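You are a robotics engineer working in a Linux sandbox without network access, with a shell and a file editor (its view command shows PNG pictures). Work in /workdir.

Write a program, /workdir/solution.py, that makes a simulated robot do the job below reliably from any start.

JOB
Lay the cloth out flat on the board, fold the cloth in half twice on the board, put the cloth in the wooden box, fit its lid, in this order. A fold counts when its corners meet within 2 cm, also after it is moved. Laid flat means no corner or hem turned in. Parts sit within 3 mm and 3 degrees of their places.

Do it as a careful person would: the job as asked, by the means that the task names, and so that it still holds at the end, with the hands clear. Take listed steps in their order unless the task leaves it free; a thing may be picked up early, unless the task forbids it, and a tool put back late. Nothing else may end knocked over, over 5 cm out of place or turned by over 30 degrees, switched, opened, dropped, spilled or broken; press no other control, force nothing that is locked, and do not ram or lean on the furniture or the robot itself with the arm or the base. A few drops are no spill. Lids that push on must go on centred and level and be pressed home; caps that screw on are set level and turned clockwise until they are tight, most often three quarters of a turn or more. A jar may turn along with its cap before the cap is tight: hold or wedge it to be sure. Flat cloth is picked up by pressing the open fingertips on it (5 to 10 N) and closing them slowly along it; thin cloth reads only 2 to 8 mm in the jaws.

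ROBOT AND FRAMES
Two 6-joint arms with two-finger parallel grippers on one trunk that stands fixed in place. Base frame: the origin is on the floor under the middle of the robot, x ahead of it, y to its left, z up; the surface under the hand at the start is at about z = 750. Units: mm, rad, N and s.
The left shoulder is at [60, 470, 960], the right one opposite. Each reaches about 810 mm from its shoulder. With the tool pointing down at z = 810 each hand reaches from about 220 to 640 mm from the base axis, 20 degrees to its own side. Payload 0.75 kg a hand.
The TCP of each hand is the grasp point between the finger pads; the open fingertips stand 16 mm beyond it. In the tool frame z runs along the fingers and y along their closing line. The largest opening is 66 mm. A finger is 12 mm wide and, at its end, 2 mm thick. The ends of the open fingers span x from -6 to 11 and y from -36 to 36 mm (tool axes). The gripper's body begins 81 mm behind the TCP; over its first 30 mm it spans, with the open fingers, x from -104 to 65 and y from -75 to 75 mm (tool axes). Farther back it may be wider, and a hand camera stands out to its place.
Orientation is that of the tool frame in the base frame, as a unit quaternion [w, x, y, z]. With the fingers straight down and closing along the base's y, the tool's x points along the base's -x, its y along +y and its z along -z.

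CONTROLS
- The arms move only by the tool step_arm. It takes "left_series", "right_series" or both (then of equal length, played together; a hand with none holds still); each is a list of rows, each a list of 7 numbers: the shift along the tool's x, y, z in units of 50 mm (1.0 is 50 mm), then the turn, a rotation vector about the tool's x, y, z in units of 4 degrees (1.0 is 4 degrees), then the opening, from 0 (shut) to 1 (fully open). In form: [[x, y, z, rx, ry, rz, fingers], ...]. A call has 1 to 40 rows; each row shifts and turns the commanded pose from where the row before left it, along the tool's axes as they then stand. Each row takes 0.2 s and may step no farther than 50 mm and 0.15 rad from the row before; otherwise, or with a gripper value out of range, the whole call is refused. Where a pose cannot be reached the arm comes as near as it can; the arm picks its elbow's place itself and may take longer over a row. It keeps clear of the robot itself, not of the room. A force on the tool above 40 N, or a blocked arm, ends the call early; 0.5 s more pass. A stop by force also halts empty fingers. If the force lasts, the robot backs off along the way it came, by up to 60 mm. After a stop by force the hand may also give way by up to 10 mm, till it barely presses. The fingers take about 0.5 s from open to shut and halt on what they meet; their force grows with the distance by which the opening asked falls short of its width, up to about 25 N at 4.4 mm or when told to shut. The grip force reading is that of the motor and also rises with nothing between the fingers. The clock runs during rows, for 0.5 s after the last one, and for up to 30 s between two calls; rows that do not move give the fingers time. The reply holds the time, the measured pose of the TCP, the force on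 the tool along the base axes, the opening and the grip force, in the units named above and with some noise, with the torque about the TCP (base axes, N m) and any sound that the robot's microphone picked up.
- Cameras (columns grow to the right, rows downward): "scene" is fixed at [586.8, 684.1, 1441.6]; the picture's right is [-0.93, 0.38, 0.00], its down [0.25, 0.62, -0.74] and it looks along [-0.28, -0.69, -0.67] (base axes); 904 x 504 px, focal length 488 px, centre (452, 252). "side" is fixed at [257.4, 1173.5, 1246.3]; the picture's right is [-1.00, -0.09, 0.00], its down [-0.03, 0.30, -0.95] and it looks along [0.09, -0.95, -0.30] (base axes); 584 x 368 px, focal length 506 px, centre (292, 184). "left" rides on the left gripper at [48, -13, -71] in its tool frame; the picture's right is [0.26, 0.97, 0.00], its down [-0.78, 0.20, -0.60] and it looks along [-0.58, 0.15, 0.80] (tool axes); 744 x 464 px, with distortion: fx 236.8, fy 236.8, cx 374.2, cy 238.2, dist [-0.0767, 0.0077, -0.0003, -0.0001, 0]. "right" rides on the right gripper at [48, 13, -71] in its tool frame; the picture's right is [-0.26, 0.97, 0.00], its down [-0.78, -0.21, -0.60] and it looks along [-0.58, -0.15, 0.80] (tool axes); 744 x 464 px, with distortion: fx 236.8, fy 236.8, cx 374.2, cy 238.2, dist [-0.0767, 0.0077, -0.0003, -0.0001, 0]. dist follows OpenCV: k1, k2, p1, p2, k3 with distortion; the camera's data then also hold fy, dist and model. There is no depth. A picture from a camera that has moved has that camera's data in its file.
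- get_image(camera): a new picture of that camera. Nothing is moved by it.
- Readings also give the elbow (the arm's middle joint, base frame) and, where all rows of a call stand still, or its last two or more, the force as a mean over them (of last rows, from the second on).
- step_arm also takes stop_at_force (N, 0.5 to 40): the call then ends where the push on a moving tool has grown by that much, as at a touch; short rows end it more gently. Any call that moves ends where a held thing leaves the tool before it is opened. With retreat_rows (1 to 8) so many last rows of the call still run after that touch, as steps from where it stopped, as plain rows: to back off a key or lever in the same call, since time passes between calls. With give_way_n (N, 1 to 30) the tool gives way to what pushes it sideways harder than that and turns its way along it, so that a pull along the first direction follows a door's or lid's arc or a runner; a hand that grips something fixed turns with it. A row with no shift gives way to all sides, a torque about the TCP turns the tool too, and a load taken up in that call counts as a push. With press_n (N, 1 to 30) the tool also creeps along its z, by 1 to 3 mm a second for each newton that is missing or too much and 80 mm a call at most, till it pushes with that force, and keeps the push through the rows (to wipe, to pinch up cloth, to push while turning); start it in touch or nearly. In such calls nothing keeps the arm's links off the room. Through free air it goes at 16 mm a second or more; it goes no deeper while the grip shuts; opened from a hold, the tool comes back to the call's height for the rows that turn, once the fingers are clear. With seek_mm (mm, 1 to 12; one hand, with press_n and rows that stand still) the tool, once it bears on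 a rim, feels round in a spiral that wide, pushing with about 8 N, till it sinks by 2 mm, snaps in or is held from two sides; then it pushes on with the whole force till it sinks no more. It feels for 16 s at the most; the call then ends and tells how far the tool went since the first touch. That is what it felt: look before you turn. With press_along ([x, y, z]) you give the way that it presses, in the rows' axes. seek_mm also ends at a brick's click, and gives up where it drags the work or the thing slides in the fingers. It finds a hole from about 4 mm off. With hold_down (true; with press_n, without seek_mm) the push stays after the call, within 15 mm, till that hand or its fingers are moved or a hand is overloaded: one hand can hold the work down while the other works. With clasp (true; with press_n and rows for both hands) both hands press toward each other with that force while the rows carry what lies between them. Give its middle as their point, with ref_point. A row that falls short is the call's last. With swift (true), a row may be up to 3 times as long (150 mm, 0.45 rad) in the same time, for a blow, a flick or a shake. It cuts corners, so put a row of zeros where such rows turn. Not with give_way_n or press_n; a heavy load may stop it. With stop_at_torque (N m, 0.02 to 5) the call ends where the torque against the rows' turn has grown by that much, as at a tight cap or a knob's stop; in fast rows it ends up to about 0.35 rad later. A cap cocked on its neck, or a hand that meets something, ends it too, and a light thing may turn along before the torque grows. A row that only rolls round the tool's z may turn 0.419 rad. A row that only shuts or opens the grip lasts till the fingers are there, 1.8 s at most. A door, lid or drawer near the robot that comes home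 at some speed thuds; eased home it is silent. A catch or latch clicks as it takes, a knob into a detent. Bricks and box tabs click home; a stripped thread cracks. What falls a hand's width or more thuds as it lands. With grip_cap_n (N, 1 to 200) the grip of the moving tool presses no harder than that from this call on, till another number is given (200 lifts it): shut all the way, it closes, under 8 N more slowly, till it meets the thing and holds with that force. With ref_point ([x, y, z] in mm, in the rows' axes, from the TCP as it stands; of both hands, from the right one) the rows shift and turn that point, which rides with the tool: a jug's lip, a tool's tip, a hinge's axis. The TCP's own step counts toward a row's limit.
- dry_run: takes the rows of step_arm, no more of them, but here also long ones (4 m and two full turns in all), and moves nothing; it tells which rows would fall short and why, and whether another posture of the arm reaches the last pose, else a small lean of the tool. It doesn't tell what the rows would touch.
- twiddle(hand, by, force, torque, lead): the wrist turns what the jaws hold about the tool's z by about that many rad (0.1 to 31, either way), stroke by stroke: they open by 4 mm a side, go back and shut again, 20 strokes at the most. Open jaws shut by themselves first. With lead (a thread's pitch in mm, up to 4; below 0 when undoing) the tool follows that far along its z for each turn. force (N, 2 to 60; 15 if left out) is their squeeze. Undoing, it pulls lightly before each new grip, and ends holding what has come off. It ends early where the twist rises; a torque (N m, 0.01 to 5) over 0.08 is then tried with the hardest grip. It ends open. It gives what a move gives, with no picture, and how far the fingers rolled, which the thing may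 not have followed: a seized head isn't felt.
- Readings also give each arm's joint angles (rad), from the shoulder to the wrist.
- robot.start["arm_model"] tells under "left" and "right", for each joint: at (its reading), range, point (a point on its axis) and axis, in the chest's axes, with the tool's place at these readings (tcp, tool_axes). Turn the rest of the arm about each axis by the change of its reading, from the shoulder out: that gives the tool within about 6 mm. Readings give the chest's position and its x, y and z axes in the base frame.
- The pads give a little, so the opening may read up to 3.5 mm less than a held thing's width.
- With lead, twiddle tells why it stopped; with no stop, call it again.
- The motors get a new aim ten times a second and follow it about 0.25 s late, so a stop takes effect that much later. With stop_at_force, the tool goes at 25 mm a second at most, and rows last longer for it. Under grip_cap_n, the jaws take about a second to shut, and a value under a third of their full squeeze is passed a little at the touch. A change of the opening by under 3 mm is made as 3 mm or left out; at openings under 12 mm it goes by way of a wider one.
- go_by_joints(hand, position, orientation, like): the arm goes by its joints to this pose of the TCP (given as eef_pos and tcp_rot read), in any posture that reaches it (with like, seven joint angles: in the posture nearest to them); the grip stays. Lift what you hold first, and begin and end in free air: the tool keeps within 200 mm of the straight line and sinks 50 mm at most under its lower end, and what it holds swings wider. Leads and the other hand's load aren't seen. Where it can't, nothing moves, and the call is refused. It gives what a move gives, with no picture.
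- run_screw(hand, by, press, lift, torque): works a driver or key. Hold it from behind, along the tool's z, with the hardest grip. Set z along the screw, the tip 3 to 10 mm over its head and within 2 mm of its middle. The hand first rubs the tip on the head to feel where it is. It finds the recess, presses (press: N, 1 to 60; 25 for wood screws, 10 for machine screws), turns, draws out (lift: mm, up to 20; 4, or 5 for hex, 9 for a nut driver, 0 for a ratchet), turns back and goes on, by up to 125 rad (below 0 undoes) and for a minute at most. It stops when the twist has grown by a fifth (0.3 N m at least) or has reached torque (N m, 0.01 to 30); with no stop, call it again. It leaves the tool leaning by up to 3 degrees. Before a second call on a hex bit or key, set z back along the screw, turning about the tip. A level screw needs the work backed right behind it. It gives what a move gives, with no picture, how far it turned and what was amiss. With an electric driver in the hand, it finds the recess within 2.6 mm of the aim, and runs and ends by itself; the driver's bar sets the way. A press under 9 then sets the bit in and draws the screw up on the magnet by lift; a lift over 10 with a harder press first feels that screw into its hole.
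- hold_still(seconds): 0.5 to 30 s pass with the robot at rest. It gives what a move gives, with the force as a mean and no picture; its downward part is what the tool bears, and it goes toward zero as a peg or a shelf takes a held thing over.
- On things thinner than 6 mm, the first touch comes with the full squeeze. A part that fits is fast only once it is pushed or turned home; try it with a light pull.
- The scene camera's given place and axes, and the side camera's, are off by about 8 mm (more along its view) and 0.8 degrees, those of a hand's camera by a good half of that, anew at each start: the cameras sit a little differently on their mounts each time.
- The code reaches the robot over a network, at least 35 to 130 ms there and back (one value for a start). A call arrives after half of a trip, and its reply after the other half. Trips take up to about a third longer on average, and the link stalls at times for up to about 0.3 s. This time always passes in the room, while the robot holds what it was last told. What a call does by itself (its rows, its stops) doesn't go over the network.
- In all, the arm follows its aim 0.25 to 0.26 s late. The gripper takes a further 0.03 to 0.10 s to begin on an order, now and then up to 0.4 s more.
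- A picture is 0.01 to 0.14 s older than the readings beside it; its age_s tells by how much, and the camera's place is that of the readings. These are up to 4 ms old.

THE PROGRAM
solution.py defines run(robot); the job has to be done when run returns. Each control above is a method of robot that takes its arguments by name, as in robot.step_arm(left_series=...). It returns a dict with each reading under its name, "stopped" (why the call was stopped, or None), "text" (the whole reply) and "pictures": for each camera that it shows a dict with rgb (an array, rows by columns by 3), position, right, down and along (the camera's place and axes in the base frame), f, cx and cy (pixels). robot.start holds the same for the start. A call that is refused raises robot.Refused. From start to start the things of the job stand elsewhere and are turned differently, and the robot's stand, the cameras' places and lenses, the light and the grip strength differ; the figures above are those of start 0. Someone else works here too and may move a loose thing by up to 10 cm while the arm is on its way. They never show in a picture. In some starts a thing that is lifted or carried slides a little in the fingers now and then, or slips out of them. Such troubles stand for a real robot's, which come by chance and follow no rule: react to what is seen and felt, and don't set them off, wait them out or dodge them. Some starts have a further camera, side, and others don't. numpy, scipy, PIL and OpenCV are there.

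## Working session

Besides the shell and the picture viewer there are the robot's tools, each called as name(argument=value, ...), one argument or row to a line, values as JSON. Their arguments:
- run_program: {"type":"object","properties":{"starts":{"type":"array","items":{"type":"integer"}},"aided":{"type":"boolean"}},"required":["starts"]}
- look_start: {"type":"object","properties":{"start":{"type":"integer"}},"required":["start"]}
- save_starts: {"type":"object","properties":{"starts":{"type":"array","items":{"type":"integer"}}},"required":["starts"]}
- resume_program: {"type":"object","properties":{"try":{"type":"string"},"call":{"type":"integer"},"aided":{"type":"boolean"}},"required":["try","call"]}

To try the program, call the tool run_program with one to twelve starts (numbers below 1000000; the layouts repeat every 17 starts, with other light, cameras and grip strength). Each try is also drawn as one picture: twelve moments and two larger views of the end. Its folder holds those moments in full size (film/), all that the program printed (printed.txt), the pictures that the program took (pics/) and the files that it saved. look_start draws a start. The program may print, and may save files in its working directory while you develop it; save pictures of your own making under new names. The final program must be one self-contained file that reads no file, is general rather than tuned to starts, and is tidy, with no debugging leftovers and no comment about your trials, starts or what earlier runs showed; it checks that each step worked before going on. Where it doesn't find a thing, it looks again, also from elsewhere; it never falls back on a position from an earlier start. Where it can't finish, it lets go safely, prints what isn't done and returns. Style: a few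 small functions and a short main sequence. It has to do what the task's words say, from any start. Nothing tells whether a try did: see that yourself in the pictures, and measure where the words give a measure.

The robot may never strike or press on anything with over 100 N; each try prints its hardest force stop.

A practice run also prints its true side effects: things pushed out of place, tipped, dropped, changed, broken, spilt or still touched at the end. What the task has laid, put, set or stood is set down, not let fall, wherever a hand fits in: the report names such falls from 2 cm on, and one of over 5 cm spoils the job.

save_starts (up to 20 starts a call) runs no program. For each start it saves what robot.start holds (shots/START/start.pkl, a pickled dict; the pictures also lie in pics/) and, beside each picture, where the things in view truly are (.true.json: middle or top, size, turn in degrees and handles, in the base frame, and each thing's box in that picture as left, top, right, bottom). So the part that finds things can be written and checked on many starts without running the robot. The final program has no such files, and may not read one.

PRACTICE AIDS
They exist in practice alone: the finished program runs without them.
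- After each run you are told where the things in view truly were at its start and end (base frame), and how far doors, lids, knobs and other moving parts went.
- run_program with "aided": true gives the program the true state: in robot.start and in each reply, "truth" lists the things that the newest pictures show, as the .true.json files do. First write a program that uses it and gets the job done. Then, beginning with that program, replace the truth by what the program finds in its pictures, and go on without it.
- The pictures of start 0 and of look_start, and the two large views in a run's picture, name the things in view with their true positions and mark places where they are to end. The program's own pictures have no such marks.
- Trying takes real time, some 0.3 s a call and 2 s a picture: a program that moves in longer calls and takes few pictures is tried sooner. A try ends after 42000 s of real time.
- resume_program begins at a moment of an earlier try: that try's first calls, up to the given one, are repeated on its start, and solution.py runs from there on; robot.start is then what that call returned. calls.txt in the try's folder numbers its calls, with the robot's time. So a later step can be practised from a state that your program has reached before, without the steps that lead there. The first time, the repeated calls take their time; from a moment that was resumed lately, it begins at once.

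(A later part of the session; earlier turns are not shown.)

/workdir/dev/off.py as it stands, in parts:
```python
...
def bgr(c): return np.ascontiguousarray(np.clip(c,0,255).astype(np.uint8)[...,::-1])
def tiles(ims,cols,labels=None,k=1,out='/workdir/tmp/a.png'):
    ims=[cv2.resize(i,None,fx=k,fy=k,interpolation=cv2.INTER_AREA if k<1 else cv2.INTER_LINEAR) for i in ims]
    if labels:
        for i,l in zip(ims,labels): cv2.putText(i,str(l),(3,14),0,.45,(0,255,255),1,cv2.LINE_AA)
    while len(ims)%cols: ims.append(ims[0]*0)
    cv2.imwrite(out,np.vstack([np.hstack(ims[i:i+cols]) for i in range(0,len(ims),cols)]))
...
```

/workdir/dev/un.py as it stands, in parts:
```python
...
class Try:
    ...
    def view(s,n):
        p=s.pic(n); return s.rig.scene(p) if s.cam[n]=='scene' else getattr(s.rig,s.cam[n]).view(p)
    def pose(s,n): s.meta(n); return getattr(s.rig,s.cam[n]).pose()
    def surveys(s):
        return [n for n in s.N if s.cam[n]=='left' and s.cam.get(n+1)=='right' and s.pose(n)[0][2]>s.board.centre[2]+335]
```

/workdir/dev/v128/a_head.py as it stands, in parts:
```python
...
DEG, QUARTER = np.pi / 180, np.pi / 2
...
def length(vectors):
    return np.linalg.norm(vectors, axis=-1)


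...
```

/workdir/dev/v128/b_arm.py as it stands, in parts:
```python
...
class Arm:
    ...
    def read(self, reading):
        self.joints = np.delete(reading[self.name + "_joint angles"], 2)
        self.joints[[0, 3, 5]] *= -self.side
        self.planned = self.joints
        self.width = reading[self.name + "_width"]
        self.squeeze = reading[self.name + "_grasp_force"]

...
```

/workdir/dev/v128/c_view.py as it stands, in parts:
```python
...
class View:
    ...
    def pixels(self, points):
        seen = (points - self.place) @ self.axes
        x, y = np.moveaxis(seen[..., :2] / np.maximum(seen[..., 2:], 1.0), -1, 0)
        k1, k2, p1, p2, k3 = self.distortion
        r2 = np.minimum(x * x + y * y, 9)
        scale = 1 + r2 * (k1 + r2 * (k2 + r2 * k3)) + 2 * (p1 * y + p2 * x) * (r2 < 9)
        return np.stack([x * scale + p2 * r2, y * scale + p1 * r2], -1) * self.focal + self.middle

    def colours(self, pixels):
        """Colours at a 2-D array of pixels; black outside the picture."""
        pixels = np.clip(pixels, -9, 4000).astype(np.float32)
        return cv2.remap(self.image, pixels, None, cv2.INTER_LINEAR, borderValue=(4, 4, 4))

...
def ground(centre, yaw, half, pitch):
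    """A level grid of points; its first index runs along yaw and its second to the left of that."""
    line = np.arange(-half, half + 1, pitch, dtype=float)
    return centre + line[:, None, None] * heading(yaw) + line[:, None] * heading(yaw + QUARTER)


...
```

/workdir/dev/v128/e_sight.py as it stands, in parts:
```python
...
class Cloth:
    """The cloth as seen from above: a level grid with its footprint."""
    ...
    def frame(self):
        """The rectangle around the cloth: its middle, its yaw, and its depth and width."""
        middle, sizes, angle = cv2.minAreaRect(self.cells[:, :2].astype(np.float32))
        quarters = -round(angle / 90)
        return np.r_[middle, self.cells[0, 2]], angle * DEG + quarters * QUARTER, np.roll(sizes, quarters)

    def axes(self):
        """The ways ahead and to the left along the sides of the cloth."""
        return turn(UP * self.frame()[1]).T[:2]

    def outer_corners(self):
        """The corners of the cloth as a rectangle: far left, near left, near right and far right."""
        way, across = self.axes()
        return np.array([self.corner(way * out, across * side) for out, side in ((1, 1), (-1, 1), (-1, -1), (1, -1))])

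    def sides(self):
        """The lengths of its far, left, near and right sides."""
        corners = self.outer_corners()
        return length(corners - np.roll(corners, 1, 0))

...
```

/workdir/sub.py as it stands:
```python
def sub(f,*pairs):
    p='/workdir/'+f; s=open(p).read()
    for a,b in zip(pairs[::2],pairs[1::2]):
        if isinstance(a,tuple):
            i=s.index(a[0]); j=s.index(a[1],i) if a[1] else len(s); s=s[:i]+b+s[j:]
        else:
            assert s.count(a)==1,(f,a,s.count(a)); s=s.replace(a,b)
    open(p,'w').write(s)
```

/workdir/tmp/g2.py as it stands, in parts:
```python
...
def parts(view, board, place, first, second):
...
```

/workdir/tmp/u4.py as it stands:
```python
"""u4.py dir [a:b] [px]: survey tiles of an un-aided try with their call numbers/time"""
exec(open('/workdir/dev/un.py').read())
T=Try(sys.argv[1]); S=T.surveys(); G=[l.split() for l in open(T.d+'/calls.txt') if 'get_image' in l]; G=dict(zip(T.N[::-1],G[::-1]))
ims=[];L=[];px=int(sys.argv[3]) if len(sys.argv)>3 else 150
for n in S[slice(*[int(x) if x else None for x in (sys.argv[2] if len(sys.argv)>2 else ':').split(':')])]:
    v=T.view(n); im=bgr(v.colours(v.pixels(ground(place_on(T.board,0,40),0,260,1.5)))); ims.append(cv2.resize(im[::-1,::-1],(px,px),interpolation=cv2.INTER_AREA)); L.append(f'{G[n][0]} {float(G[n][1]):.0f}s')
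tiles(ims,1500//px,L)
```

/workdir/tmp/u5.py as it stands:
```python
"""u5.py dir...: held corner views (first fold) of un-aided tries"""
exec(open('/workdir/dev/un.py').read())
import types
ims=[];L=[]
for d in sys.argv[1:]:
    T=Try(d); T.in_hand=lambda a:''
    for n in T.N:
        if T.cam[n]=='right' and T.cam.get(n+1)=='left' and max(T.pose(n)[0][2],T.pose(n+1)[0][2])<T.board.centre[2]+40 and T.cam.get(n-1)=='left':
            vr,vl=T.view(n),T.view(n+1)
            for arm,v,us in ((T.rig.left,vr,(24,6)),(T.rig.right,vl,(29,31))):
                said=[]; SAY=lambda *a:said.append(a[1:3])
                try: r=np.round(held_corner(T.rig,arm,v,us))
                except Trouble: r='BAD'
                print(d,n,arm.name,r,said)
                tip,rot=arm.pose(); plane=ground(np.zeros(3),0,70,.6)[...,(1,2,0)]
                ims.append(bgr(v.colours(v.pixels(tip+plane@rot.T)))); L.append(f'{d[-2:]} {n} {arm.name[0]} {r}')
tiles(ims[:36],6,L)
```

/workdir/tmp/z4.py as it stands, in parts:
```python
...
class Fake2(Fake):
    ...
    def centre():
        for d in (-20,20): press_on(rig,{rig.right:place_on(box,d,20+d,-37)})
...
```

View /workdir/tmp/a.png

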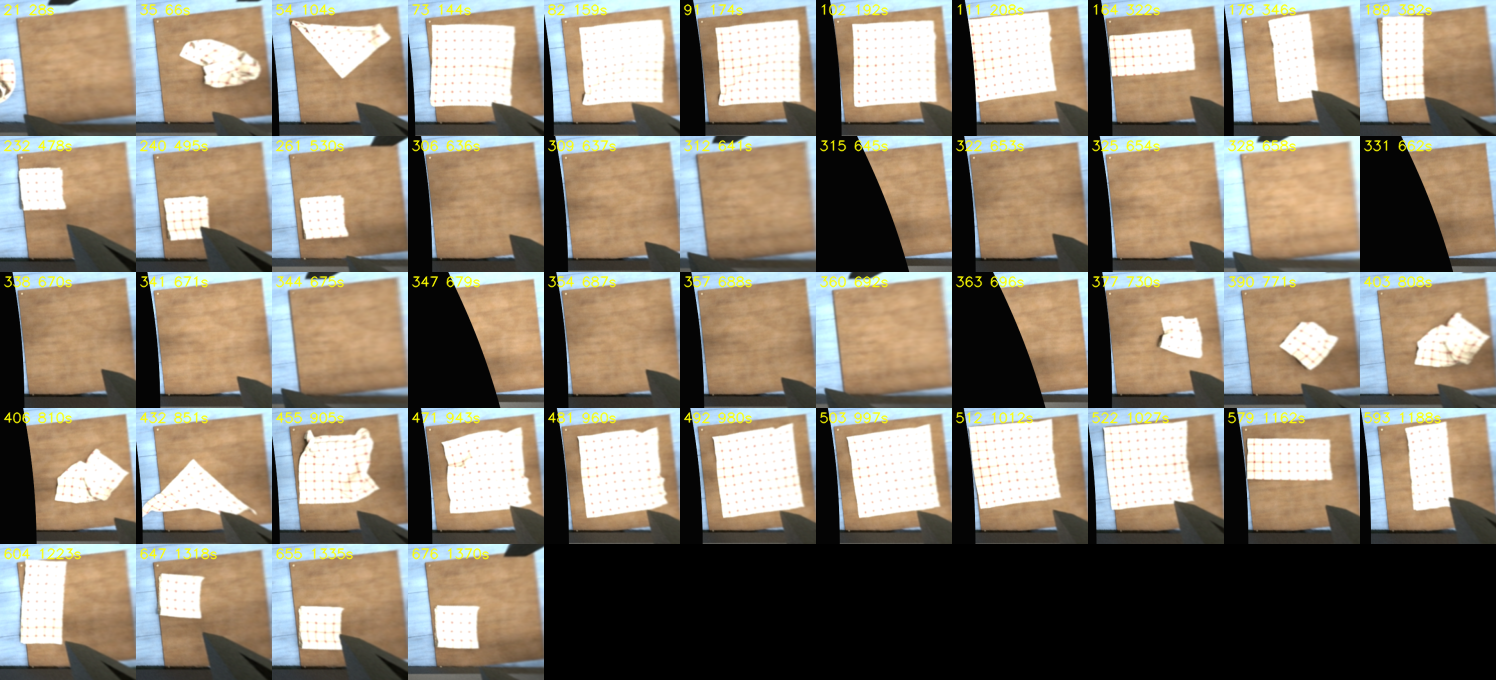

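```bash
cd /workdir && cat > tmp/t.py <<'EOF'
exec(open('/workdir/dev/un.py').read())
T=Try('128_start91'); print(T.board,T.rig.gains,T.rig.left.error[:6]/DEG,T.rig.right.error[:6]/DEG)
for n in T.N[40:110]:
    print(n,T.cam[n],(T.pose(n)[0]-T.board.centre).round() if T.cam[n]!='scene' else '',end=' | ')
EOF
python tmp/t.py
```

```text
Square(centre=array([440.9, -94.9, 756.1]), yaw=np.float64(0.0952622451860827)) {'scene': array([1., 1., 1.]), 'left': array([1., 1., 1.]), 'right': array([1., 1., 1.])} [-1.2 -0.3  0.3  2.9 -3.2 -1.7] [-1.1 -0.2  0.3  3.7  1.3  1.8]
214 right [ -44. -110.  374.] | 223 left [-38. 265. 376.] | 224 right [ -39. -117.  373.] | 233 left [-60. 209. 377.] | 234 right [ -12. -169.  372.] | 254 left [-138.  221.   59.] | 262 right [-132.  -66.   21.] | 263 left [-166.  187.   18.] | 265 left [-63. 199.  94.] | 266 right [-36. -73.  92.] | 276 left [-64. 212. 372.] | 277 right [ -16. -163.  370.] | 279 left [ 59. 229. 203.] | 280 right [102. -97. 206.] | 291 left [-40. 238. 376.] | 292 right [   7. -140.  372.] | 303 left [-19. 327. 370.] | 304 right [-21. -55. 372.] | 309 left [-144.  219.   59.] | 321 right [-146.  -13.  213.] | 329 left [-51. 198.  93.] | 344 left [  4. 320. 375.] | 345 right [  3. -62. 371.] | 352 left [  4. 328. 375.] | 353 right [-45. -48. 370.] | 356 left [-32. 184. 203.] | 360 scene  | 362 right [ -52. -432.  268.] | 364 right [ -51. -432.  268.] | 366 right [ -52. -432.  268.] | 368 right [  57. -374.  379.] | 370 right [ -73. -348.  268.] | 372 right [ -72. -349.  269.] | 374 right [ -71. -349.  268.] | 376 right [ 191. -324.  235.] | 378 right [ 192. -323.  237.] | 380 right [ 192. -323.  241.] | 383 left [-103.  283.  373.] | 384 right [-105.  -97.  369.] | 389 left [-81. 224.  81.] | 393 left [-83. 225.  81.] | 412 right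 [-104. -418.  244.] | 413 scene  | 419 right [ -58. -357.  267.] | 421 right [ -58. -356.  268.] | 423 right [ -58. -357.  268.] | 426 left [-65. 210. 371.] | 427 right [ -15. -163.  370.] | 429 left [-49. 183. 370.] | 430 right [  -0. -191.  371.] | 432 left [-34. 548. 371.] | 433 right [-110.   77.  371.] | 435 left [-75. 126. 370.] | 436 right [  23. -438.  367.] | 449 left [-66. 210. 371.] | 450 right [ -15. -165.  366.] | 471 left [-40. 286. 372.] | 472 right [-42. -96. 369.] | 491 left [-65. 212. 370.] | 492 right [ -17. -164.  369.] | 502 left [-63. 222. 372.] | 503 right [ -10. -153.  374.] | 512 left [-42. 215. 373.] | 513 right [   4. -162.  373.] | 515 left [-42. 274. 372.] | 516 right [ -41. -109.  372.] | 535 left [-40. 272. 374.] | 536 right [ -40. -108.  371.] | 544 left [-30. 262. 378.] | 545 right [ -31. -122.  373.] | 
```

```bash
cd /workdir && sed -i "s/ and T.cam.get(n-1)=='left'//" tmp/u5.py && python tmp/u5.py 128_start91
```

```text
128_start91 262 left [18. -8.] [(16, -2)]
128_start91 262 right [ 23. -22.] [(20, -10)]
128_start91 608 left [20. -8.] [(19, -2)]
128_start91 608 right BAD [(6, -10), (5, -10), (4, -9), (18, -67)]
128_start91 710 left [ 23. -14.] [(23, -11)]
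128_start91 710 right [ 16. -20.] [(11, -8)]
128_start91 773 left [22. -8.] [(21, -2)]
128_start91 773 right BAD [(10, -5), (11, -6), (11, -6), (22, -61)]
128_start91 847 left [ 21. -10.] [(21, -6)]
128_start91 847 right BAD [(12, -4), (12, -5), (13, -6), (24, -61)]
128_start91 930 left [21. -8.] [(20, -3)]
128_start91 930 right [ 18. -20.] [(14, -6), (14, -7)]
128_start91 1033 left [21. -8.] [(20, -2)]
128_start91 1033 right [ 28. -21.] [(28, -9)]
128_start91 1257 left [18. -8.] [(16, -2)]
128_start91 1257 right BAD [(30, -73), (30, -73), (29, -73), (30, -73)]
128_start91 1381 left [19. -8.] [(17, -2)]
128_start91 1381 right BAD [(47, -73), (47, -73), (47, -73), (47, -73)]
```

View /workdir/tmp/a.png

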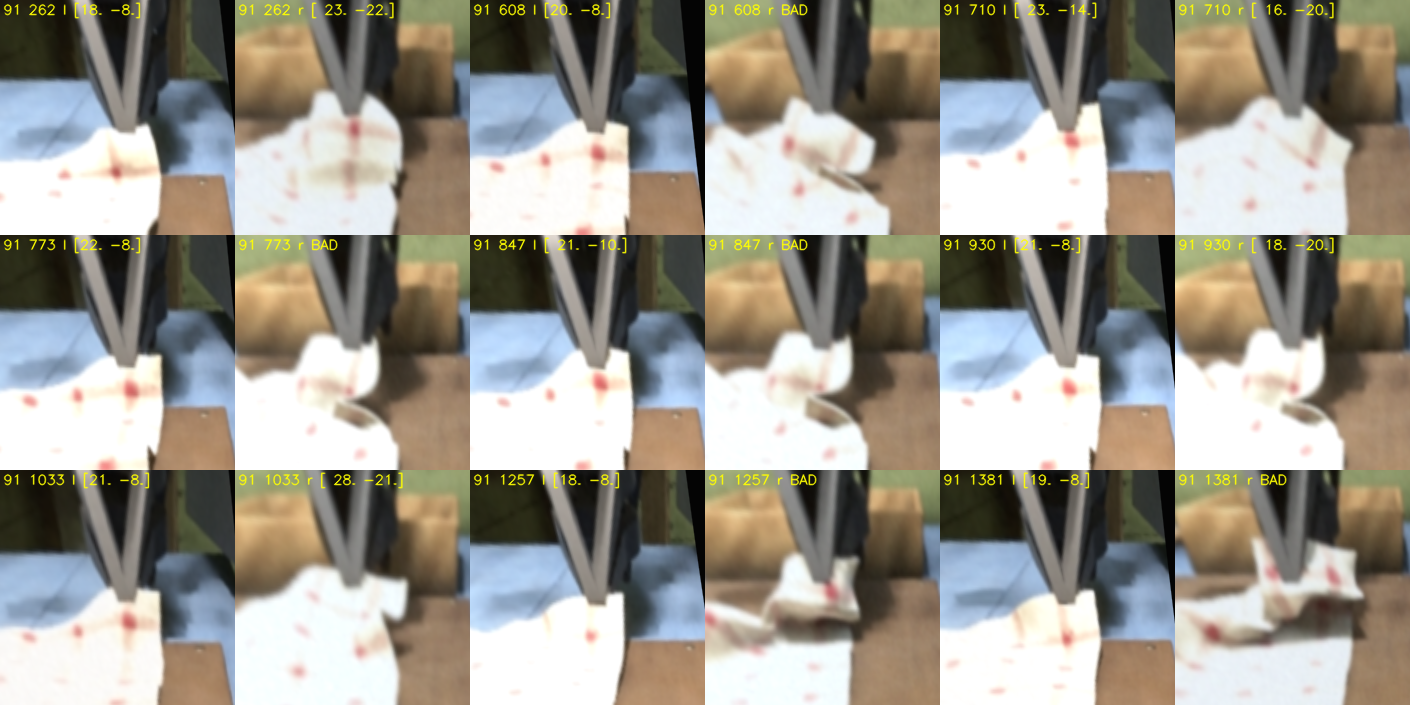

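```bash
cd /workdir && (for s in 87 88 90 92 93 94 95 96 97 98; do (python - <<EOF
exec(open('/workdir/dev/un.py').read())
np.set_printoptions(precision=2)
T=Try('128_start$s'); print($s,T.board.centre.round(),T.rig.gains)
EOF
) & done; wait) ; python tmp/u5.py 128_start{87,88,90,92,93,94,95,96,97,98} | grep right; nproc
```

```text
88 [355. -41. 754.] {'scene': array([1., 1., 1.]), 'left': array([0.99, 1.  , 1.  ]), 'right': array([0.99, 1.  , 1.  ])}
92 [ 418. -117.  737.] {'scene': array([1., 1., 1.]), 'left': array([1., 1., 1.]), 'right': array([1., 1., 1.])}
97 [391. -82. 735.] {'scene': array([1.01, 1.  , 1.  ]), 'left': array([1., 1., 1.]), 'right': array([1.02, 1.  , 1.  ])}
93 [382. -13. 735.] {'scene': array([1.01, 1.  , 0.99]), 'left': array([1., 1., 1.]), 'right': array([1., 1., 1.])}
96 [431. -72. 748.] {'scene': array([1., 1., 1.]), 'left': array([1.02, 1.  , 1.  ]), 'right': array([1., 1., 1.])}
87 [421. -31. 744.] {'scene': array([1.01, 1.  , 1.  ]), 'left': array([1., 1., 1.]), 'right': array([1., 1., 1.])}
90 [430. -78. 747.] {'scene': array([1., 1., 1.]), 'left': array([1., 1., 1.]), 'right': array([1., 1., 1.])}
94 [394. -64. 754.] {'scene': array([1., 1., 1.]), 'left': array([1., 1., 1.]), 'right': array([1.03, 1.  , 1.  ])}
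98 [408. -94. 748.] {'scene': array([1., 1., 1.]), 'left': array([1.02, 1.  , 1.  ]), 'right': array([1.01, 1.  , 1.  ])}
95 [400. -34. 741.] {'scene': array([1.02, 1.  , 1.  ]), 'left': array([1., 1., 1.]), 'right': array([1., 1., 1.])}
128_start87 156 right [ 34. -29.] [(36, -21)]
128_start87 659 right [ 35. -37.] [(37, -34)]
128_start87 1149 right [ 32. -35.] [(32, -30)]
128_start88 262 right [ 31. -31.] [(32, -24)]
128_start88 674 right [ 37. -44.] [(39, -44)]
128_start88 1203 right [ 30. -37.] [(31, -33)]
128_start88 1405 right [ 39. -31.] [(42, -24)]
128_start88 1758 right [ 29. -34.] [(29, -29)]
128_start88 1952 right [ 35. -30.] [(37, -23)]
128_start88 2101 right [ 35. -34.] [(37, -29)]
128_start90 274 right [ 23. -35.] [(21, -31)]
128_start90 755 right [ 29. -41.] [(29, -40)]
128_start92 384 right [ 33. -35.] [(35, -31)]
128_start93 211 right [ 36. -35.] [(46, -66), (38, -30)]
128_start93 488 right [ 42. -39.] [(47, -37)]
128_start93 878 right [ 31. -33.] [(32, -28)]
128_start93 1389 right [ 37. -35.] [(40, -31)]
128_start94 332 right [ 35. -26.] [(37, -16)]
128_start94 928 right [ 32. -30.] [(33, -23)]
128_start95 229 right [ 36. -36.] [(39, -32)]
128_start96 313 right [ 28. -37.] [(28, -34)]
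128_start96 849 right BAD [(22, -67), (21, -61), (21, -61), (22, -67)]
128_start96 1391 right [ 19. -40.] [(23, -73), (16, -39)]
128_start97 414 right [ 30. -34.] [(30, -29)]
128_start97 863 right [ 29. -39.] [(29, -37)]
128_start98 211 right [ 34. -40.] [(35, -39)]
2
```

View /workdir/tmp/a.png

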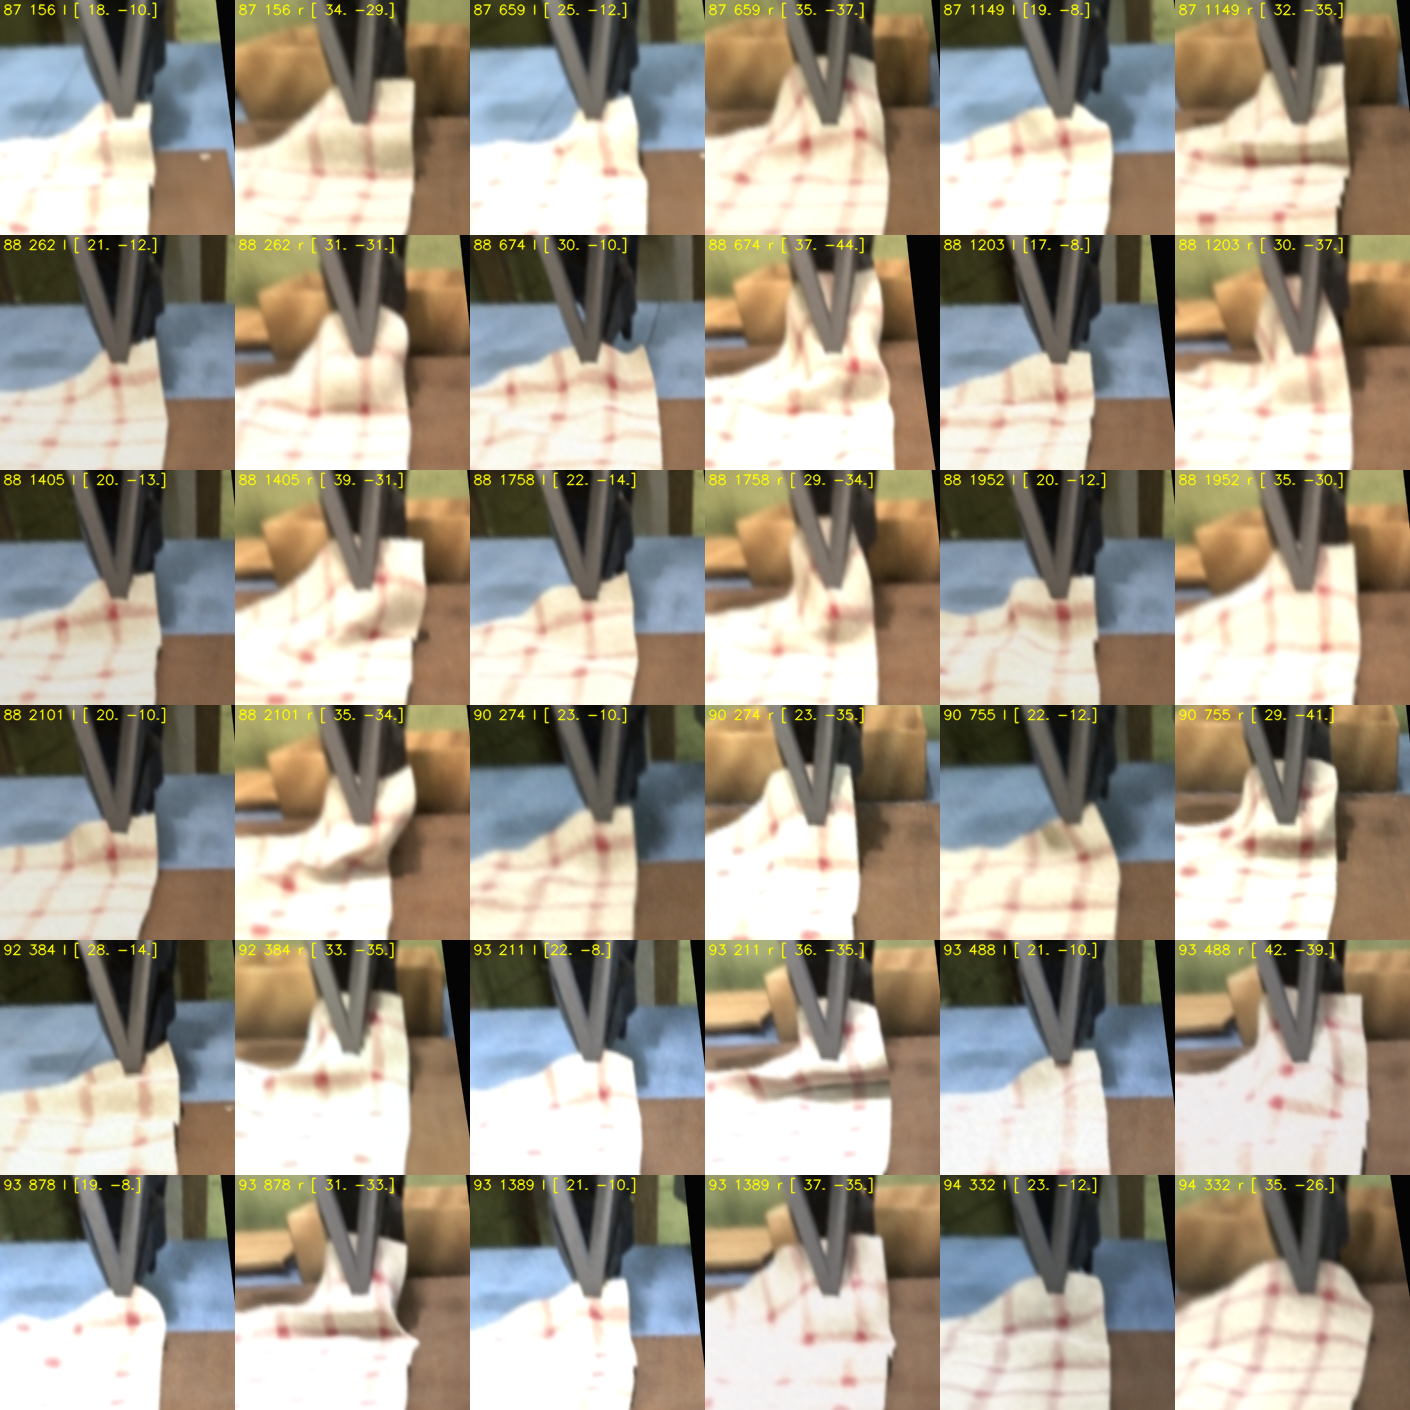

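```bash
cd /workdir && cat > tmp/u6.py <<'EOF'
"""u6.py dir...: all fold checks of un-aided tries"""
exec(open('/workdir/dev/un.py').read())
exec(open('/workdir/tmp/g2.py').read().split('def mkv')[1].split('\n',1)[1].split("if __name__")[0])
ims=[];L=[]
def tile(v,c,yaw,way,across,label):
    pts=ground(c-(way+across)*40,yaw,70,.6); ims.append(np.ascontiguousarray(bgr(v.colours(v.pixels(pts)))[::-1,::-1])); L.append(label)
for d in sys.argv[1:]:
    T=Try(d); B=T.board; S=T.surveys()
    H={n:T.pose(n) for n in T.N if T.cam[n]!='scene'}
    for i,n in enumerate(T.N[:-3]):
        if n not in H or n<30: continue
        t,R=H[n]; h=t[2]-B.centre[2]
        if T.cam[n]=='left' and 150<h<215:
            s=max(k for k in S if k<n); C=Cloth([T.view(s),T.view(s+1)],B.centre+Y*60,B); way,ac=C.axes(); two=T.cam.get(n+1)=='right'
            ex=C.sides()-((315,157.5,315,157.5) if two else 157.5)
            r=[parts(T.view(n+k),B,C.outer_corners()[3*k],way,ac*(1-2*k)) for k in range(1+two)]
            print(d,n,'F1' if two else '   F2',np.round(r).astype(int).tolist(),ex.round().astype(int))
            for k in range(1+two): tile(T.view(n+k),C.outer_corners()[3*k],C.frame()[1],way,ac*(1-2*k),f"{d[-2:]} {n} F{2-two}{'lr'[k]} {np.round(r[k]).astype(int)}")
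        m=T.N[i:i+3]
        if all(T.cam[k]=='right' for k in m) and m[2]==n+4 and 200<h<290:
            V=[T.view(k) for k in m]; C=Cloth(V,t+R[:,2]*230,B,200)
            if C.share>.15 and length((C.cells.mean(0)-t-R[:,2]*230)[:2])<60:
                way,ac=C.axes(); r=np.array([parts(v,B,C.outer_corners()[0],way,ac) for v in V])
                print(d,n,'      box',r.T.round().astype(int).tolist(),(C.sides()-157.5).round().astype(int))
                tile(V[0],C.outer_corners()[0],C.frame()[1],way,ac,f"{d[-2:]} {n} box {np.median(r,0).round().astype(int)}")
tiles(ims[:36],6,L)
EOF
python tmp/u6.py 128_start{90,88,87}
```

```text
128_start90 290 F1 [[5, 3, 12], [3, -5, 9]] [5 1 3 1]
128_start90 365    F2 [[-8, -15, 16]] [ 7  5 -8  4]
128_start90 419       box [[-15, -15, -15], [-20, -20, -20], [22, 21, 21]] [13  6  5 12]
128_start90 771 F1 [[3, -6, 7], [5, 2, 10]] [ 3 -1  2 -4]
128_start90 843    F2 [[-11, -10, 11]] [-5  5 -4  5]
128_start90 896       box [[10, 10, 10], [-1, -1, -2], [13, 13, 12]] [2 6 1 6]
128_start90 903       box [[-22, -22, 10], [-2, -2, -3], [22, 21, 14]] [2 7 1 7]
128_start90 905       box [[10, 9, -11], [-2, -2, -11], [14, 12, 37]] [5 6 4 6]Traceback (most recent call last):
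  File "/workdir/tmp/u6.py", line 23, in <module>
    way,ac=C.axes(); r=np.array([parts(v,B,C.outer_corners()[0],way,ac) for v in V])
                                 ~~~~~^^^^^^^^^^^^^^^^^^^^^^^^^^^^^^^^^
  File "<string>", line 7, in parts
  File "<string>", line 587, in corner
Trouble: the cloth is not where it was
```

View /workdir/tmp/a.png

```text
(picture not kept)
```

```bash
cd /workdir && python - <<'EOF'
from sub import sub
sub('tmp/u6.py',"and m[2]==n+4 and 200<h<290:","and m[2]==n+4 and 200<h<290 and length(H[m[2]][0]-t)<12 and H[n][1][1,0]<-.5:")
EOF
python tmp/u6.py 123_start{75,76,77,78,79,80,81,83,84,85,86} > tmp/o1.txt 2>&1; python tmp/u6.py 128_start{90,88,87,91,92,93,94,95,96,97,98} > tmp/o2.txt 2>&1; cat tmp/o1.txt tmp/o2.txt | sed 's/_start/ /'
```

```text
123 75 409 F1 [[4, -11, 11], [1, 4, 7]] [ 5  1  0 -6]
123 75 496    F2 [[-4, -7, 8]] [ 3  3 -7  2]
123 75 548       box [[-10, -10, -9], [-5, -8, -10], [11, 13, 10]] [-2  1  0  3]
123 75 555       box [[-10, -9, -9], [-6, -8, -10], [13, 12, 12]] [-2  1  1  4]
123 76 181 F1 [[-5, 2, 7], [-4, -9, 9]] [ 7  1  5 -1]
123 76 265    F2 [[3, -1, 5]] [ 4  2 -1 -8]
123 76 344       box [[-7, -6, -7], [0, 0, 0], [9, 6, 7]] [-2  4 -6 -4]
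123 76 357       box [[-7, -7, -7], [0, 0, 0], [9, 8, 8]] [-3  4 -3 -3]
123 76 364       box [[-7, -7, -7], [0, 0, 1], [8, 7, 6]] [-3  3 -3 -2]
123 77 363 F1 [[-1, -3, 4], [-8, -4, 7]] [ 3  0 -3 -1]
123 77 443    F2 [[-4, -1, 7]] [  1   3 -11   3]
123 77 498       box [[-13, -12, -13], [4, 4, 4], [22, 21, 23]] [-1 -5  3  2]
123 77 673 F1 [[3, -6, 8], [5, 2, 7]] [ 0 -8  1 -3]
123 77 750    F2 [[-2, -14, 14]] [ 1  1 -5  0]
123 77 804       box [[-8, -8, -6], [-6, -9, -10], [7, 6, 6]] [-6  0  1  3]
123 77 811       box [[-8, -8, -6], [-6, -9, -10], [7, 7, 6]] [-6  0  1  3]
123 78 227 F1 [[1, -7, 8], [3, 1, 7]] [ 5 -3  6 -2]
123 78 307    F2 [[-4, -3, 4]] [1 4 0 2]
123 78 361       box [[-10, -10, -10], [-4, -3, -3], [5, 5, 14]] [3 0 2 2]
123 78 368       box [[-10, -9, -9], [-5, -4, -4], [11, 6, 15]] [3 1 3 2]
123 79 201 F1 [[4, 4, 7], [2, -7, 15]] [ 4  0  1 -1]
123 79 279    F2 [[0, -7, 9]] [ 7  3 -7  3]
123 79 333       box [[-2, -2, -2], [-8, -7, -6], [10, 7, 6]] [ 4 -3  1 -3]
123 80 198 F1 [[1, -4, 8], [7, 2, 7]] [-1 -1 -3 10]
123 80 556 F1 [[-4, -2, 3], [0, -7, 5]] [-2  3 -2  3]
123 80 633    F2 [[5, 6, 11]] [  5  -1  -8 -15]
123 80 706       box [[2, 1, 0], [4, 3, 2], [18, 18, 18]] [-12  22 -32   5]
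123 80 1102 F1 [[-4, -6, 10], [-4, 1, 4]] [ 0  1  2 -1]
123 80 1177    F2 [[-15, -13, 18]] [1 0 2 2]
123 80 1228       box [[1, 2, 1], [-5, -6, -7], [17, 13, 14]] [ -4  11  -5 -11]
123 80 1239       box [[2, 2, 1], [-8, -8, -8], [16, 13, 13]] [  0  11  -3 -10]
123 80 1246       box [[1, 2, 1], [-8, -8, -9], [14, 15, 14]] [  0  12  -4 -10]
123 81 356 F1 [[-5, 3, 8], [-6, -4, 5]] [ 1  4  1 -1]
123 81 434    F2 [[5, -2, 13]] [ 5 -1  1  2]
123 81 487       box [[3, 4, 5], [0, -3, -4], [9, 7, 4]] [-8 -8  1  6]
123 81 498       box [[4, 3, 4], [-5, -7, -8], [4, 1, 3]] [-2 -7  2  8]
123 81 506       box [[4, 4, 3], [-6, -7, -9], [2, 1, 1]] [-2 -8  3  8]
123 83 1054 F1 [[-4, -8, 8], [2, 3, 7]] [  0   1 -10  -2]
123 83 1126    F2 [[-4, -5, 6]] [-11   1  -7   5]
123 83 1177       box [[-10, -10, -9], [-6, -4, -4], [7, 7, 9]] [3 1 2 3]
123 83 1184       box [[-10, -8, -10], [-6, -6, -4], [7, 7, 7]] [ 2  1 -4  3]
123 84 200 F1 [[5, 3, 14], [3, -5, 8]] [ 4 -1  5  0]
123 84 284    F2 [[3, -7, 10]] [10  1 -2  0]
123 84 342       box [[1, 1, 1], [-8, -7, -7], [7, 6, 5]] [ -8 -31   6 -12]
123 84 637 F1 [[-1, -2, 0], [6, -4, 7]] [ 3 -1 -1 -2]
123 84 716    F2 [[0, -10, 15]] [ 0  5 -7  6]
123 84 767       box [[-8, -8, -7], [-14, -15, -16], [14, 14, 14]] [  3   0   1 -12]
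123 84 774       box [[-7, -8, -7], [-15, -15, -16], [14, 13, 15]] [  4   0   1 -11]
123 85 349 F1 [[-3, 4, 9], [-3, -12, 16]] [ 2 -1 -1  0]
123 85 433    F2 [[2, 2, 4]] [2 1 1 3]
123 85 504       box [[-6, -5, -6], [0, 0, 1], [13, 11, 11]] [ 8 -1  3  0]
123 85 511       box [[-6, -6, -7], [0, 0, 0], [11, 11, 10]] [8 0 3 0]
123 86 811 F1 [[-5, 1, 3], [-1, -5, 5]] [ 0  1  0 -1]
123 86 888    F2 [[3, -1, 6]] [-3  5 -1  5]
123 86 942       box [[-5, -5, -3], [3, 2, 2], [12, 12, 11]] [-8  0 -2  0]
123 86 949       box [[-6, -6, -4], [3, 2, 1], [14, 21, 19]] [-8  0 -2  0]
128 90 290 F1 [[5, 3, 12], [3, -5, 9]] [5 1 3 1]
128 90 365    F2 [[-8, -15, 16]] [ 7  5 -8  4]
128 90 419       box [[-15, -15, -15], [-20, -20, -20], [22, 21, 21]] [13  6  5 12]
128 90 771 F1 [[3, -6, 7], [5, 2, 10]] [ 3 -1  2 -4]
128 90 843    F2 [[-11, -10, 11]] [-5  5 -4  5]
128 90 896       box [[10, 10, 10], [-1, -1, -2], [13, 13, 12]] [2 6 1 6]
128 90 903       box [[-22, -22, 10], [-2, -2, -3], [22, 21, 14]] [2 7 1 7]
128 88 278 F1 [[-6, 0, 5], [-1, -2, 3]] [ 4  0  1 -1]
128 88 353    F2 [[4, -1, 24]] [  4   1   4 -16]
128 88 689 F1 [[-3, -7, 5], [-5, -4, 7]] [ 6 -1  3  0]
128 88 765    F2 [[3, -1, 18]] [ 4  5 -1  2]
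128 88 835       box [[-2, 0, -1], [-2, -6, -7], [6, 20, 19]] [-2  4  0 -1]
128 88 1219 F1 [[3, -17, 18], [-4, 4, 20]] [10  0  3  0]
128 88 1290    F2 [[-9, -14, 28]] [ 9  7 -2  3]
128 88 1420 F1 [[-4, 3, 4], [-2, -5, 5]] [1 2 4 0]
128 88 1504    F2 [[4, 0, 6]] [ 7  0 -1  0]
128 88 1556       box [[-8, -8, -10], [2, 2, 2], [21, 19, 18]] [ 5  2 -1 -6]
128 88 1773 F1 [[-5, -5, 12], [-6, -2, 13]] [8 3 3 1]
128 88 1967 F1 [[1, 2, 6], [5, -7, 6]] [ 4 -1  4  1]
128 88 2116 F1 [[-3, 3, 6], [-1, -6, 4]] [ 3  2  3 -1]
128 88 2187    F2 [[3, -3, 9]] [ 9 -1 -4  0]
128 88 2238       box [[-7, -7, -7], [3, 3, 4], [16, 20, 14]] [ 2  1  1 -1]
128 88 2245       box [[-7, -7, -6], [2, 3, 4], [15, 16, 14]] [ 2  1 -1 -1]
128 87 173 F1 [[-3, -4, 4], [-4, 2, 3]] [ 5 -4  0 -2]
128 87 250    F2 [[-7, 2, 6]] [1 3 3 4]
128 87 304       box [[10, -23, 10], [1, 2, 2], [19, 27, 19]] [ 4  5 -2  2]
128 87 675 F1 [[5, -7, 8], [4, 2, 8]] [ 6 -1 -2 -5]
128 87 747    F2 [[-3, -9, 10]] [ 2  7 -7  3]
128 87 811       box [[-4, -4, -3], [-19, -21, -21], [17, 19, 19]] [11  1  4  3]
128 87 1164 F1 [[-5, 2, 5], [-3, -5, 4]] [2 1 7 1]
128 87 1239    F2 [[3, 3, 6]] [ 3  1 -3  3]
128 87 1290       box [[-5, -5, -3], [6, 3, 2], [13, 9, 9]] [-6  1 -1 -1]
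128 87 1297       box [[-5, -6, -3], [5, 3, 2], [15, 9, 9]] [-5  1 -1  0]
128 91 279 F1 [[-5, -4, 4], [-4, 2, 12]] [2 2 0 0]
128 91 356    F2 [[-5, 3, 8]] [4 4 1 4]
128 91 419       box [[-15, -17, -17], [3, 2, 2], [35, 33, 32]] [ 4 -3 -2  0]
128 91 1048 F1 [[3, 3, 7], [6, -18, 29]] [11  3  8  3]
128 92 400 F1 [[3, -7, 9], [5, 4, 7]] [ 2  1  0 -4]
128 92 478    F2 [[-3, -9, 10]] [-1  5 -5  3]
128 92 531       box [[-10, -10, -10], [-7, -6, -6], [11, 10, 10]] [ 3  2 -2  1]
128 92 538       box [[-10, -10, -11], [-7, -6, -7], [11, 10, 9]] [ 3  3  0 -6]
128 93 229 F1 [[5, -5, 3], [2, 3, 15]] [ 2 -1  1  0]
128 93 308    F2 [[-5, -8, 7]] [ 2  7 -7  3]
128 93 364       box [[-10, -10, -11], [-8, -8, -8], [9, 10, 11]] [  4  -1   6 -33]
128 93 503 F1 [[2, -10, 12], [1, 2, 5]] [ 5 -1  1 -1]
128 93 576    F2 [[-4, -11, 16]] [  6   7 -12   4]
128 93 631       box [[-13, -13, -9], [-1, -9, -8], [28, 22, 22]] [-19  -1  -8   3]
128 93 893 F1 [[4, 3, 16], [4, -2, 3]] [0 0 1 3]
128 93 964    F2 [[6, -15, 21]] [-1 -3 -2  2]
128 93 1018       box [[5, 5, 4], [-18, -17, -16], [24, 25, 26]] [ -1 -12   1  -8]
128 93 1404 F1 [[4, 4, 8], [-1, -8, 7]] [-1 -2 -2  1]
128 93 1483    F2 [[3, -8, 15]] [  1   2 -12  -1]
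128 93 1537       box [[0, 1, 0], [-9, -10, -11], [7, 10, 12]] [ 3  2  3 -2]
128 93 1544       box [[0, 1, 0], [-9, -11, -11], [7, 10, 12]] [ 3  2  3 -2]
128 93 1560       box [[1, 0, 1], [-10, -10, -11], [8, 11, 11]] [ 3  1  3 -1]
128 93 1574       box [[0, 2, 1], [-10, -11, -12], [8, 12, 12]] [ 3  1  3 -3]
128 94 348 F1 [[-3, -5, 3], [-4, -3, 7]] [5 0 3 1]
128 94 423    F2 [[-8, 0, 7]] [ 1  5 -9  7]
128 94 477       box [[-16, -16, -17], [0, 1, 1], [28, 26, 27]] [-10  -9  -4 -26]
128 94 943 F1 [[2, -5, 6], [4, 1, 8]] [2 1 0 1]
128 94 1016    F2 [[-3, -6, 6]] [ 2  1 -5  1]
128 94 1068       box [[-14, -14, -16], [-4, -4, -4], [19, 15, 17]] [ 3  0 -2  0]
128 94 1075       box [[-14, -14, -16], [-4, -4, -4], [16, 16, 17]] [  3   1   2 -10]
128 95 245 F1 [[-5, 5, 9], [-4, -6, 4]] [3 1 1 2]
128 95 320    F2 [[1, -8, 9]] [3 1 2 2]
128 95 375       box [[-11, -11, -12], [2, 2, 0], [18, 16, 18]] [-5  0 -2  1]
128 95 387       box [[-12, -13, -15], [-1, -1, -1], [17, 14, 15]] [ 1  1 -3  0]
128 95 396       box [[-13, -14, -15], [-1, -1, -1], [13, 13, 13]] [-1  2 -3  1]
128 96 329 F1 [[-3, 1, 2], [-4, 5, 4]] [-8 -1 -1  0]
128 96 404    F2 [[-8, -3, 21]] [  2   8 -11   6]
128 96 457       box [[-8, -8, -10], [-8, -6, -5], [19, 20, 17]] [  7 -15  -3  -7]
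128 96 864 F1 [[4, 7, 9], [2, -12, 11]] [ 0 -2 -1 -4]
128 96 936    F2 [[2, -3, 10]] [ -1   2 -12   1]
128 96 987       box [[-6, -6, -7], [-4, -3, -3], [21, 14, 17]] [-1 -8  3  1]
128 96 1406 F1 [[4, 4, 10], [-5, -5, 6]] [-5 -2 -3 -8]
128 96 1477    F2 [[3, -7, 7]] [-7  4 -9  5]
128 96 1528       box [[-7, -6, -6], [-6, -7, -8], [7, 7, 9]] [-1  3  2 -1]
128 96 1535       box [[-6, -7, -6], [-5, -7, -8], [7, 7, 9]] [-1  4  2 -1]
128 96 1551       box [[-7, -7, -6], [-5, -7, -8], [9, 7, 9]] [-1  4  1 -2]
128 97 430 F1 [[-5, 3, 13], [-5, -2, 3]] [ 3 -1 -2  0]
128 97 507    F2 [[3, -8, 15]] [-4 -9  1  6]
128 97 560       box [[-12, -13, -11], [5, 3, 2], [40, 39, 42]] [-2 -1 -3 -6]
128 97 571       box [[-12, -13, -15], [1, 1, 1], [27, 38, 36]] [ 0 -1 -1 -2]
128 97 878 F1 [[2, -6, 5], [2, 3, 8]] [  3  -2 -10  -4]
128 97 950    F2 [[-2, -14, 11]] [-12   0  -4   3]
128 97 1003       box [[-10, -9, -10], [-6, -5, -5], [13, 13, 11]] [4 3 4 3]
128 97 1010       box [[-9, -9, -10], [-6, -5, -5], [6, 10, 14]] [4 2 5 2]
128 98 227 F1 [[2, -3, 12], [3, 2, 6]] [ 0  0  1 -2]
128 98 304    F2 [[-5, -7, 8]] [ 2  1 -1  2]
128 98 357       box [[-14, -15, -15], [-7, -7, -7], [11, 12, 13]] [3 1 1 2]
128 98 364       box [[-14, -15, -15], [-7, -7, -7], [12, 11, 12]] [ 4  0 -1  2]
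128 98 381       box [[-14, -14, -15], [-7, -7, -7], [11, 13, 12]] [ 3  0 -5  2]
128 98 403       box [[-14, -14, -16], [-6, -7, -7], [10, 11, 13]] [  3   1 -26   4]
```

```bash
cd /workdir && grep -n "def offsets" -A16 dev/*.py | head -40; for d in runs/11[68]_start* runs/122_start*; do grep -hE "check 157.5 157.5|in box" $d/log.txt | sed "s|^|${d:5} |" | cut -c1-190; done | grep check
```

```text
dev/spy.py:56:    def offsets(s):
dev/spy.py-57-        c=s.corners(); return 'OFF '+str(sorted(int(length(a-b)) for a,b in combinations(c,2) if length(a-b)<150))
dev/spy.py-58-    def both(s,tag,only=None):
dev/spy.py-59-        A=only or [a for a in s.rig.arms if a.pose()[0][1]<500]
dev/spy.py-60-        for a in A: s.rig.look(a)
dev/spy.py-61-        if only: return s.say(*tag)
dev/spy.py-62-        s.rig.scene(); s.say(tag,[(a.width,a.pose()[0].round()) for a in A])
dev/spy.py-63-    def inspect(s,cloth):
dev/spy.py-64-        rig=s.rig; mid,yaw,size=cloth.frame(rig.board.yaw); C=cloth.outer_corners(rig.board.yaw)
dev/spy.py-65-        def over(arm,p,face,H=230):
dev/spy.py-66-            rot=pointing(face,-4*DEG); return arm.step_to(p+UP*H-rot@arm.mount[0],rot,1.0)
dev/spy.py-67-        def shots(P):
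dev/spy.py-68-            rig.park([a for a in rig.arms if a not in P]); rig.move({a:[p,Step()] for a,p in P.items()}); [rig.look(a) for a in P]
dev/spy.py-69-        with suppress(Trouble):
dev/spy.py-70-            if size.min()>250:
dev/spy.py-71-                for l,r in ((0,3),(1,2)): shots({rig.left:over(rig.left,C[l],yaw-QUARTER),rig.right:over(rig.right,C[r],yaw+QUARTER)})
dev/spy.py-72-            elif size[1]>250: shots({rig.left:over(rig.left,C[1],yaw-QUARTER),rig.right:over(rig.right,C[2],yaw+QUARTER)})
116_start34 ## check 157.5 157.5 [ 5. -1.  4. -3.] 0.25 OFF [5, 5, 5, 7, 7, 7]
116_start36 ## check 157.5 157.5 [10.  2.  5.  1.] 0.26 OFF [6, 8, 10, 13, 14, 18]
116_start39 ## check 157.5 157.5 [-1.  0.  2. -1.] 0.25 OFF [9, 10, 11, 11, 12, 15]
116_start40 ## check 157.5 157.5 [ 9. -4. -1.  1.] 0.25 OFF [9, 17, 18, 20, 26, 26]
116_start45 ## check 157.5 157.5 [ 1.  3.  1. -0.] 0.25 OFF [4, 7, 9, 11, 15, 18]
116_start46 ## check 157.5 157.5 [-2. -6. -1.  4.] 0.24 OFF [4, 9, 12, 15, 16, 24]
116_start47 ## check 157.5 157.5 [4. 1. 2. 0.] 0.25 OFF [1, 6, 6, 8, 10, 11]
118_start48 ## check 157.5 157.5 [-1. -2. -5. -7.] gap [9.] OFF [3, 6, 7, 9, 11, 15]
118_start48 ## check 157.5 157.5 [ -6. -21.   1.  -5.] gap [39.] OFF [8, 8, 11, 15, 17, 22]
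118_start49 ## check 157.5 157.5 [-8. -5. -2. -7.] gap [4.] OFF [2, 7, 9, 9, 16, 17]
118_start49 ## check 157.5 157.5 [-2.  3.  2.  2.] gap [29.] OFF [2, 2, 13, 14, 14, 15]
118_start50 ## check 157.5 157.5 [-0. -4. -1. -1.] gap [8.] OFF [5, 9, 9, 12, 17, 19]
118_start50 ## check 157.5 157.5 [-3.  0. -3. -1.] gap [25.] OFF [5, 10, 12, 17, 17, 20]
118_start52 ## check 157.5 157.5 [2. 3. 1. 3.] gap [6.] OFF [2, 5, 5, 8, 8, 9]
118_start52 ## check 157.5 157.5 [ 3.  2. -0.  6.] gap [14.] OFF [4, 5, 12, 15, 16, 18]
118_start53 ## check 157.5 157.5 [ 0. -1.  4.  2.] gap [21.] OFF [5, 6, 8, 15, 19, 19]
118_start53 ## check 157.5 157.5 [ 1.  2.  2. -0.] gap [10.] OFF [5, 6, 8, 8, 9, 12]
118_start53 ## check 157.5 157.5 [-1.  2.  0. -1.] gap [8.] OFF [6, 6, 10, 13, 15, 16]
118_start56 ## check 157.5 157.5 [ 5.  2. -1.  0.] gap [16.] OFF [4, 7, 7, 8, 14, 15]
118_start56 ## check 157.5 157.5 [  2.   3.  -0. -16.] gap [24.] OFF [3, 4, 14, 17, 18, 21]
118_start57 ## check 157.5 157.5 [ 1. -4. -3.  1.] gap [10.] OFF [2, 4, 6, 8, 8, 10]
118_start57 ## check 157.5 157.5 [-15.   0.  -9.   1.] gap [47.] OFF [3, 8, 17, 17, 20, 22]
118_start59 ## check 157.5 157.5 [ -8. -13.  -2.   1.] gap [18.] OFF [14, 23, 27, 41, 43, 47]
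118_start59 ## check 157.5 157.5 [ 7.  1. -3.  5.] gap [5.] OFF [3, 4, 5, 7, 9, 10]
118_start59 ## check 157.5 157.5 [4. 2. 4. 2.] gap [4.] OFF [5, 6, 8, 11, 12, 16]
118_start60 ## check 157.5 157.5 [8. 3. 1. 1.] gap [18.] OFF [3, 5, 7, 8, 9, 11]
118_start60 ## check 157.5 157.5 [ -8.   5. -22.   6.] gap [26.] OFF [4, 7, 10, 15, 20, 22]
118_start60 ## check 157.5 157.5 [-2.  5. -5.  7.] gap [19.] OFF [6, 11, 15, 16, 16, 20]
122_start62 ## check 157.5 157.5 [ 5.  9. -3.  7.] gap [4.] OFF [5, 6, 7, 7, 11, 12]
122_start62 ## check 157.5 157.5 [ 4. -1. -2.  2.] gap [9.] OFF [4, 5, 6, 12, 14, 16]
122_start65 ## check 157.5 157.5 [7. 2. 2. 0.] gap [7.] OFF [3, 5, 10, 11, 11, 12]
122_start65 ## check 157.5 157.5 [-0. -1. -0.  1.] gap [9.] OFF [5, 6, 6, 7, 9, 12]
122_start67 ## check 157.5 157.5 [13. -2. -3. -1.] gap [6.] OFF [5, 8, 10, 21, 27, 31]
122_start67 ## check 157.5 157.5 [-1. -3. -2.  1.] gap [11.] OFF [1, 6, 7, 7, 8, 11]
122_start67 ## check 157.5 157.5 [ 2.  1. -0.  8.] gap [6.] OFF [2, 7, 11, 12, 13, 14]
122_start68 ## check 157.5 157.5 [ 1.  0. -3.  2.] gap [5.] OFF [4, 4, 5, 8, 9, 10]
122_start68 ## check 157.5 157.5 [ 1. -5.  5. -2.] gap [21.] OFF [9, 10, 11, 14, 15, 21]
122_start68 ## check 157.5 157.5 [ -2.   5. -11.   2.] gap [7.] OFF [3, 4, 5, 7, 8, 11]
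122_start68 ## check 157.5 157.5 [ 3. -7.  2.  0.] gap [5.] OFF [1, 6, 6, 7, 8, 12]
122_start69 ## check 157.5 157.5 [ -0.   3. -13.   3.] gap [9.] OFF [5, 7, 8, 9, 10, 10]
122_start69 ## check 157.5 157.5 [-0.  3. -1.  1.] gap [11.] OFF [5, 5, 6, 10, 14, 15]
122_start70 ## check 157.5 157.5 [5. 1. 4. 1.] gap [11.] OFF [5, 6, 7, 7, 7, 10]
122_start70 ## check 157.5 157.5 [2. 1. 3. 2.] gap [9.] OFF [1, 5, 7, 9, 9, 11]
122_start71 ## check 157.5 157.5 [-1.  3.  1.  1.] gap [9.] OFF [3, 5, 9, 10, 11, 13]
122_start71 ## check 157.5 157.5 [ -1. -14.  -1.   0.] gap [5.] OFF [4, 5, 8, 10, 13, 15]
122_start73 ## check 157.5 157.5 [-5.  1. -2.  4.] gap [20.] OFF [4, 9, 10, 10, 12, 13]
122_start73 ## check 157.5 157.5 [10.  4.  7.  4.] gap [12.] OFF [9, 10, 15, 16, 16, 18]
```

```bash
cd /workdir && python tmp/u4.py 128_start88 :  107
```

```text
(no output)
```

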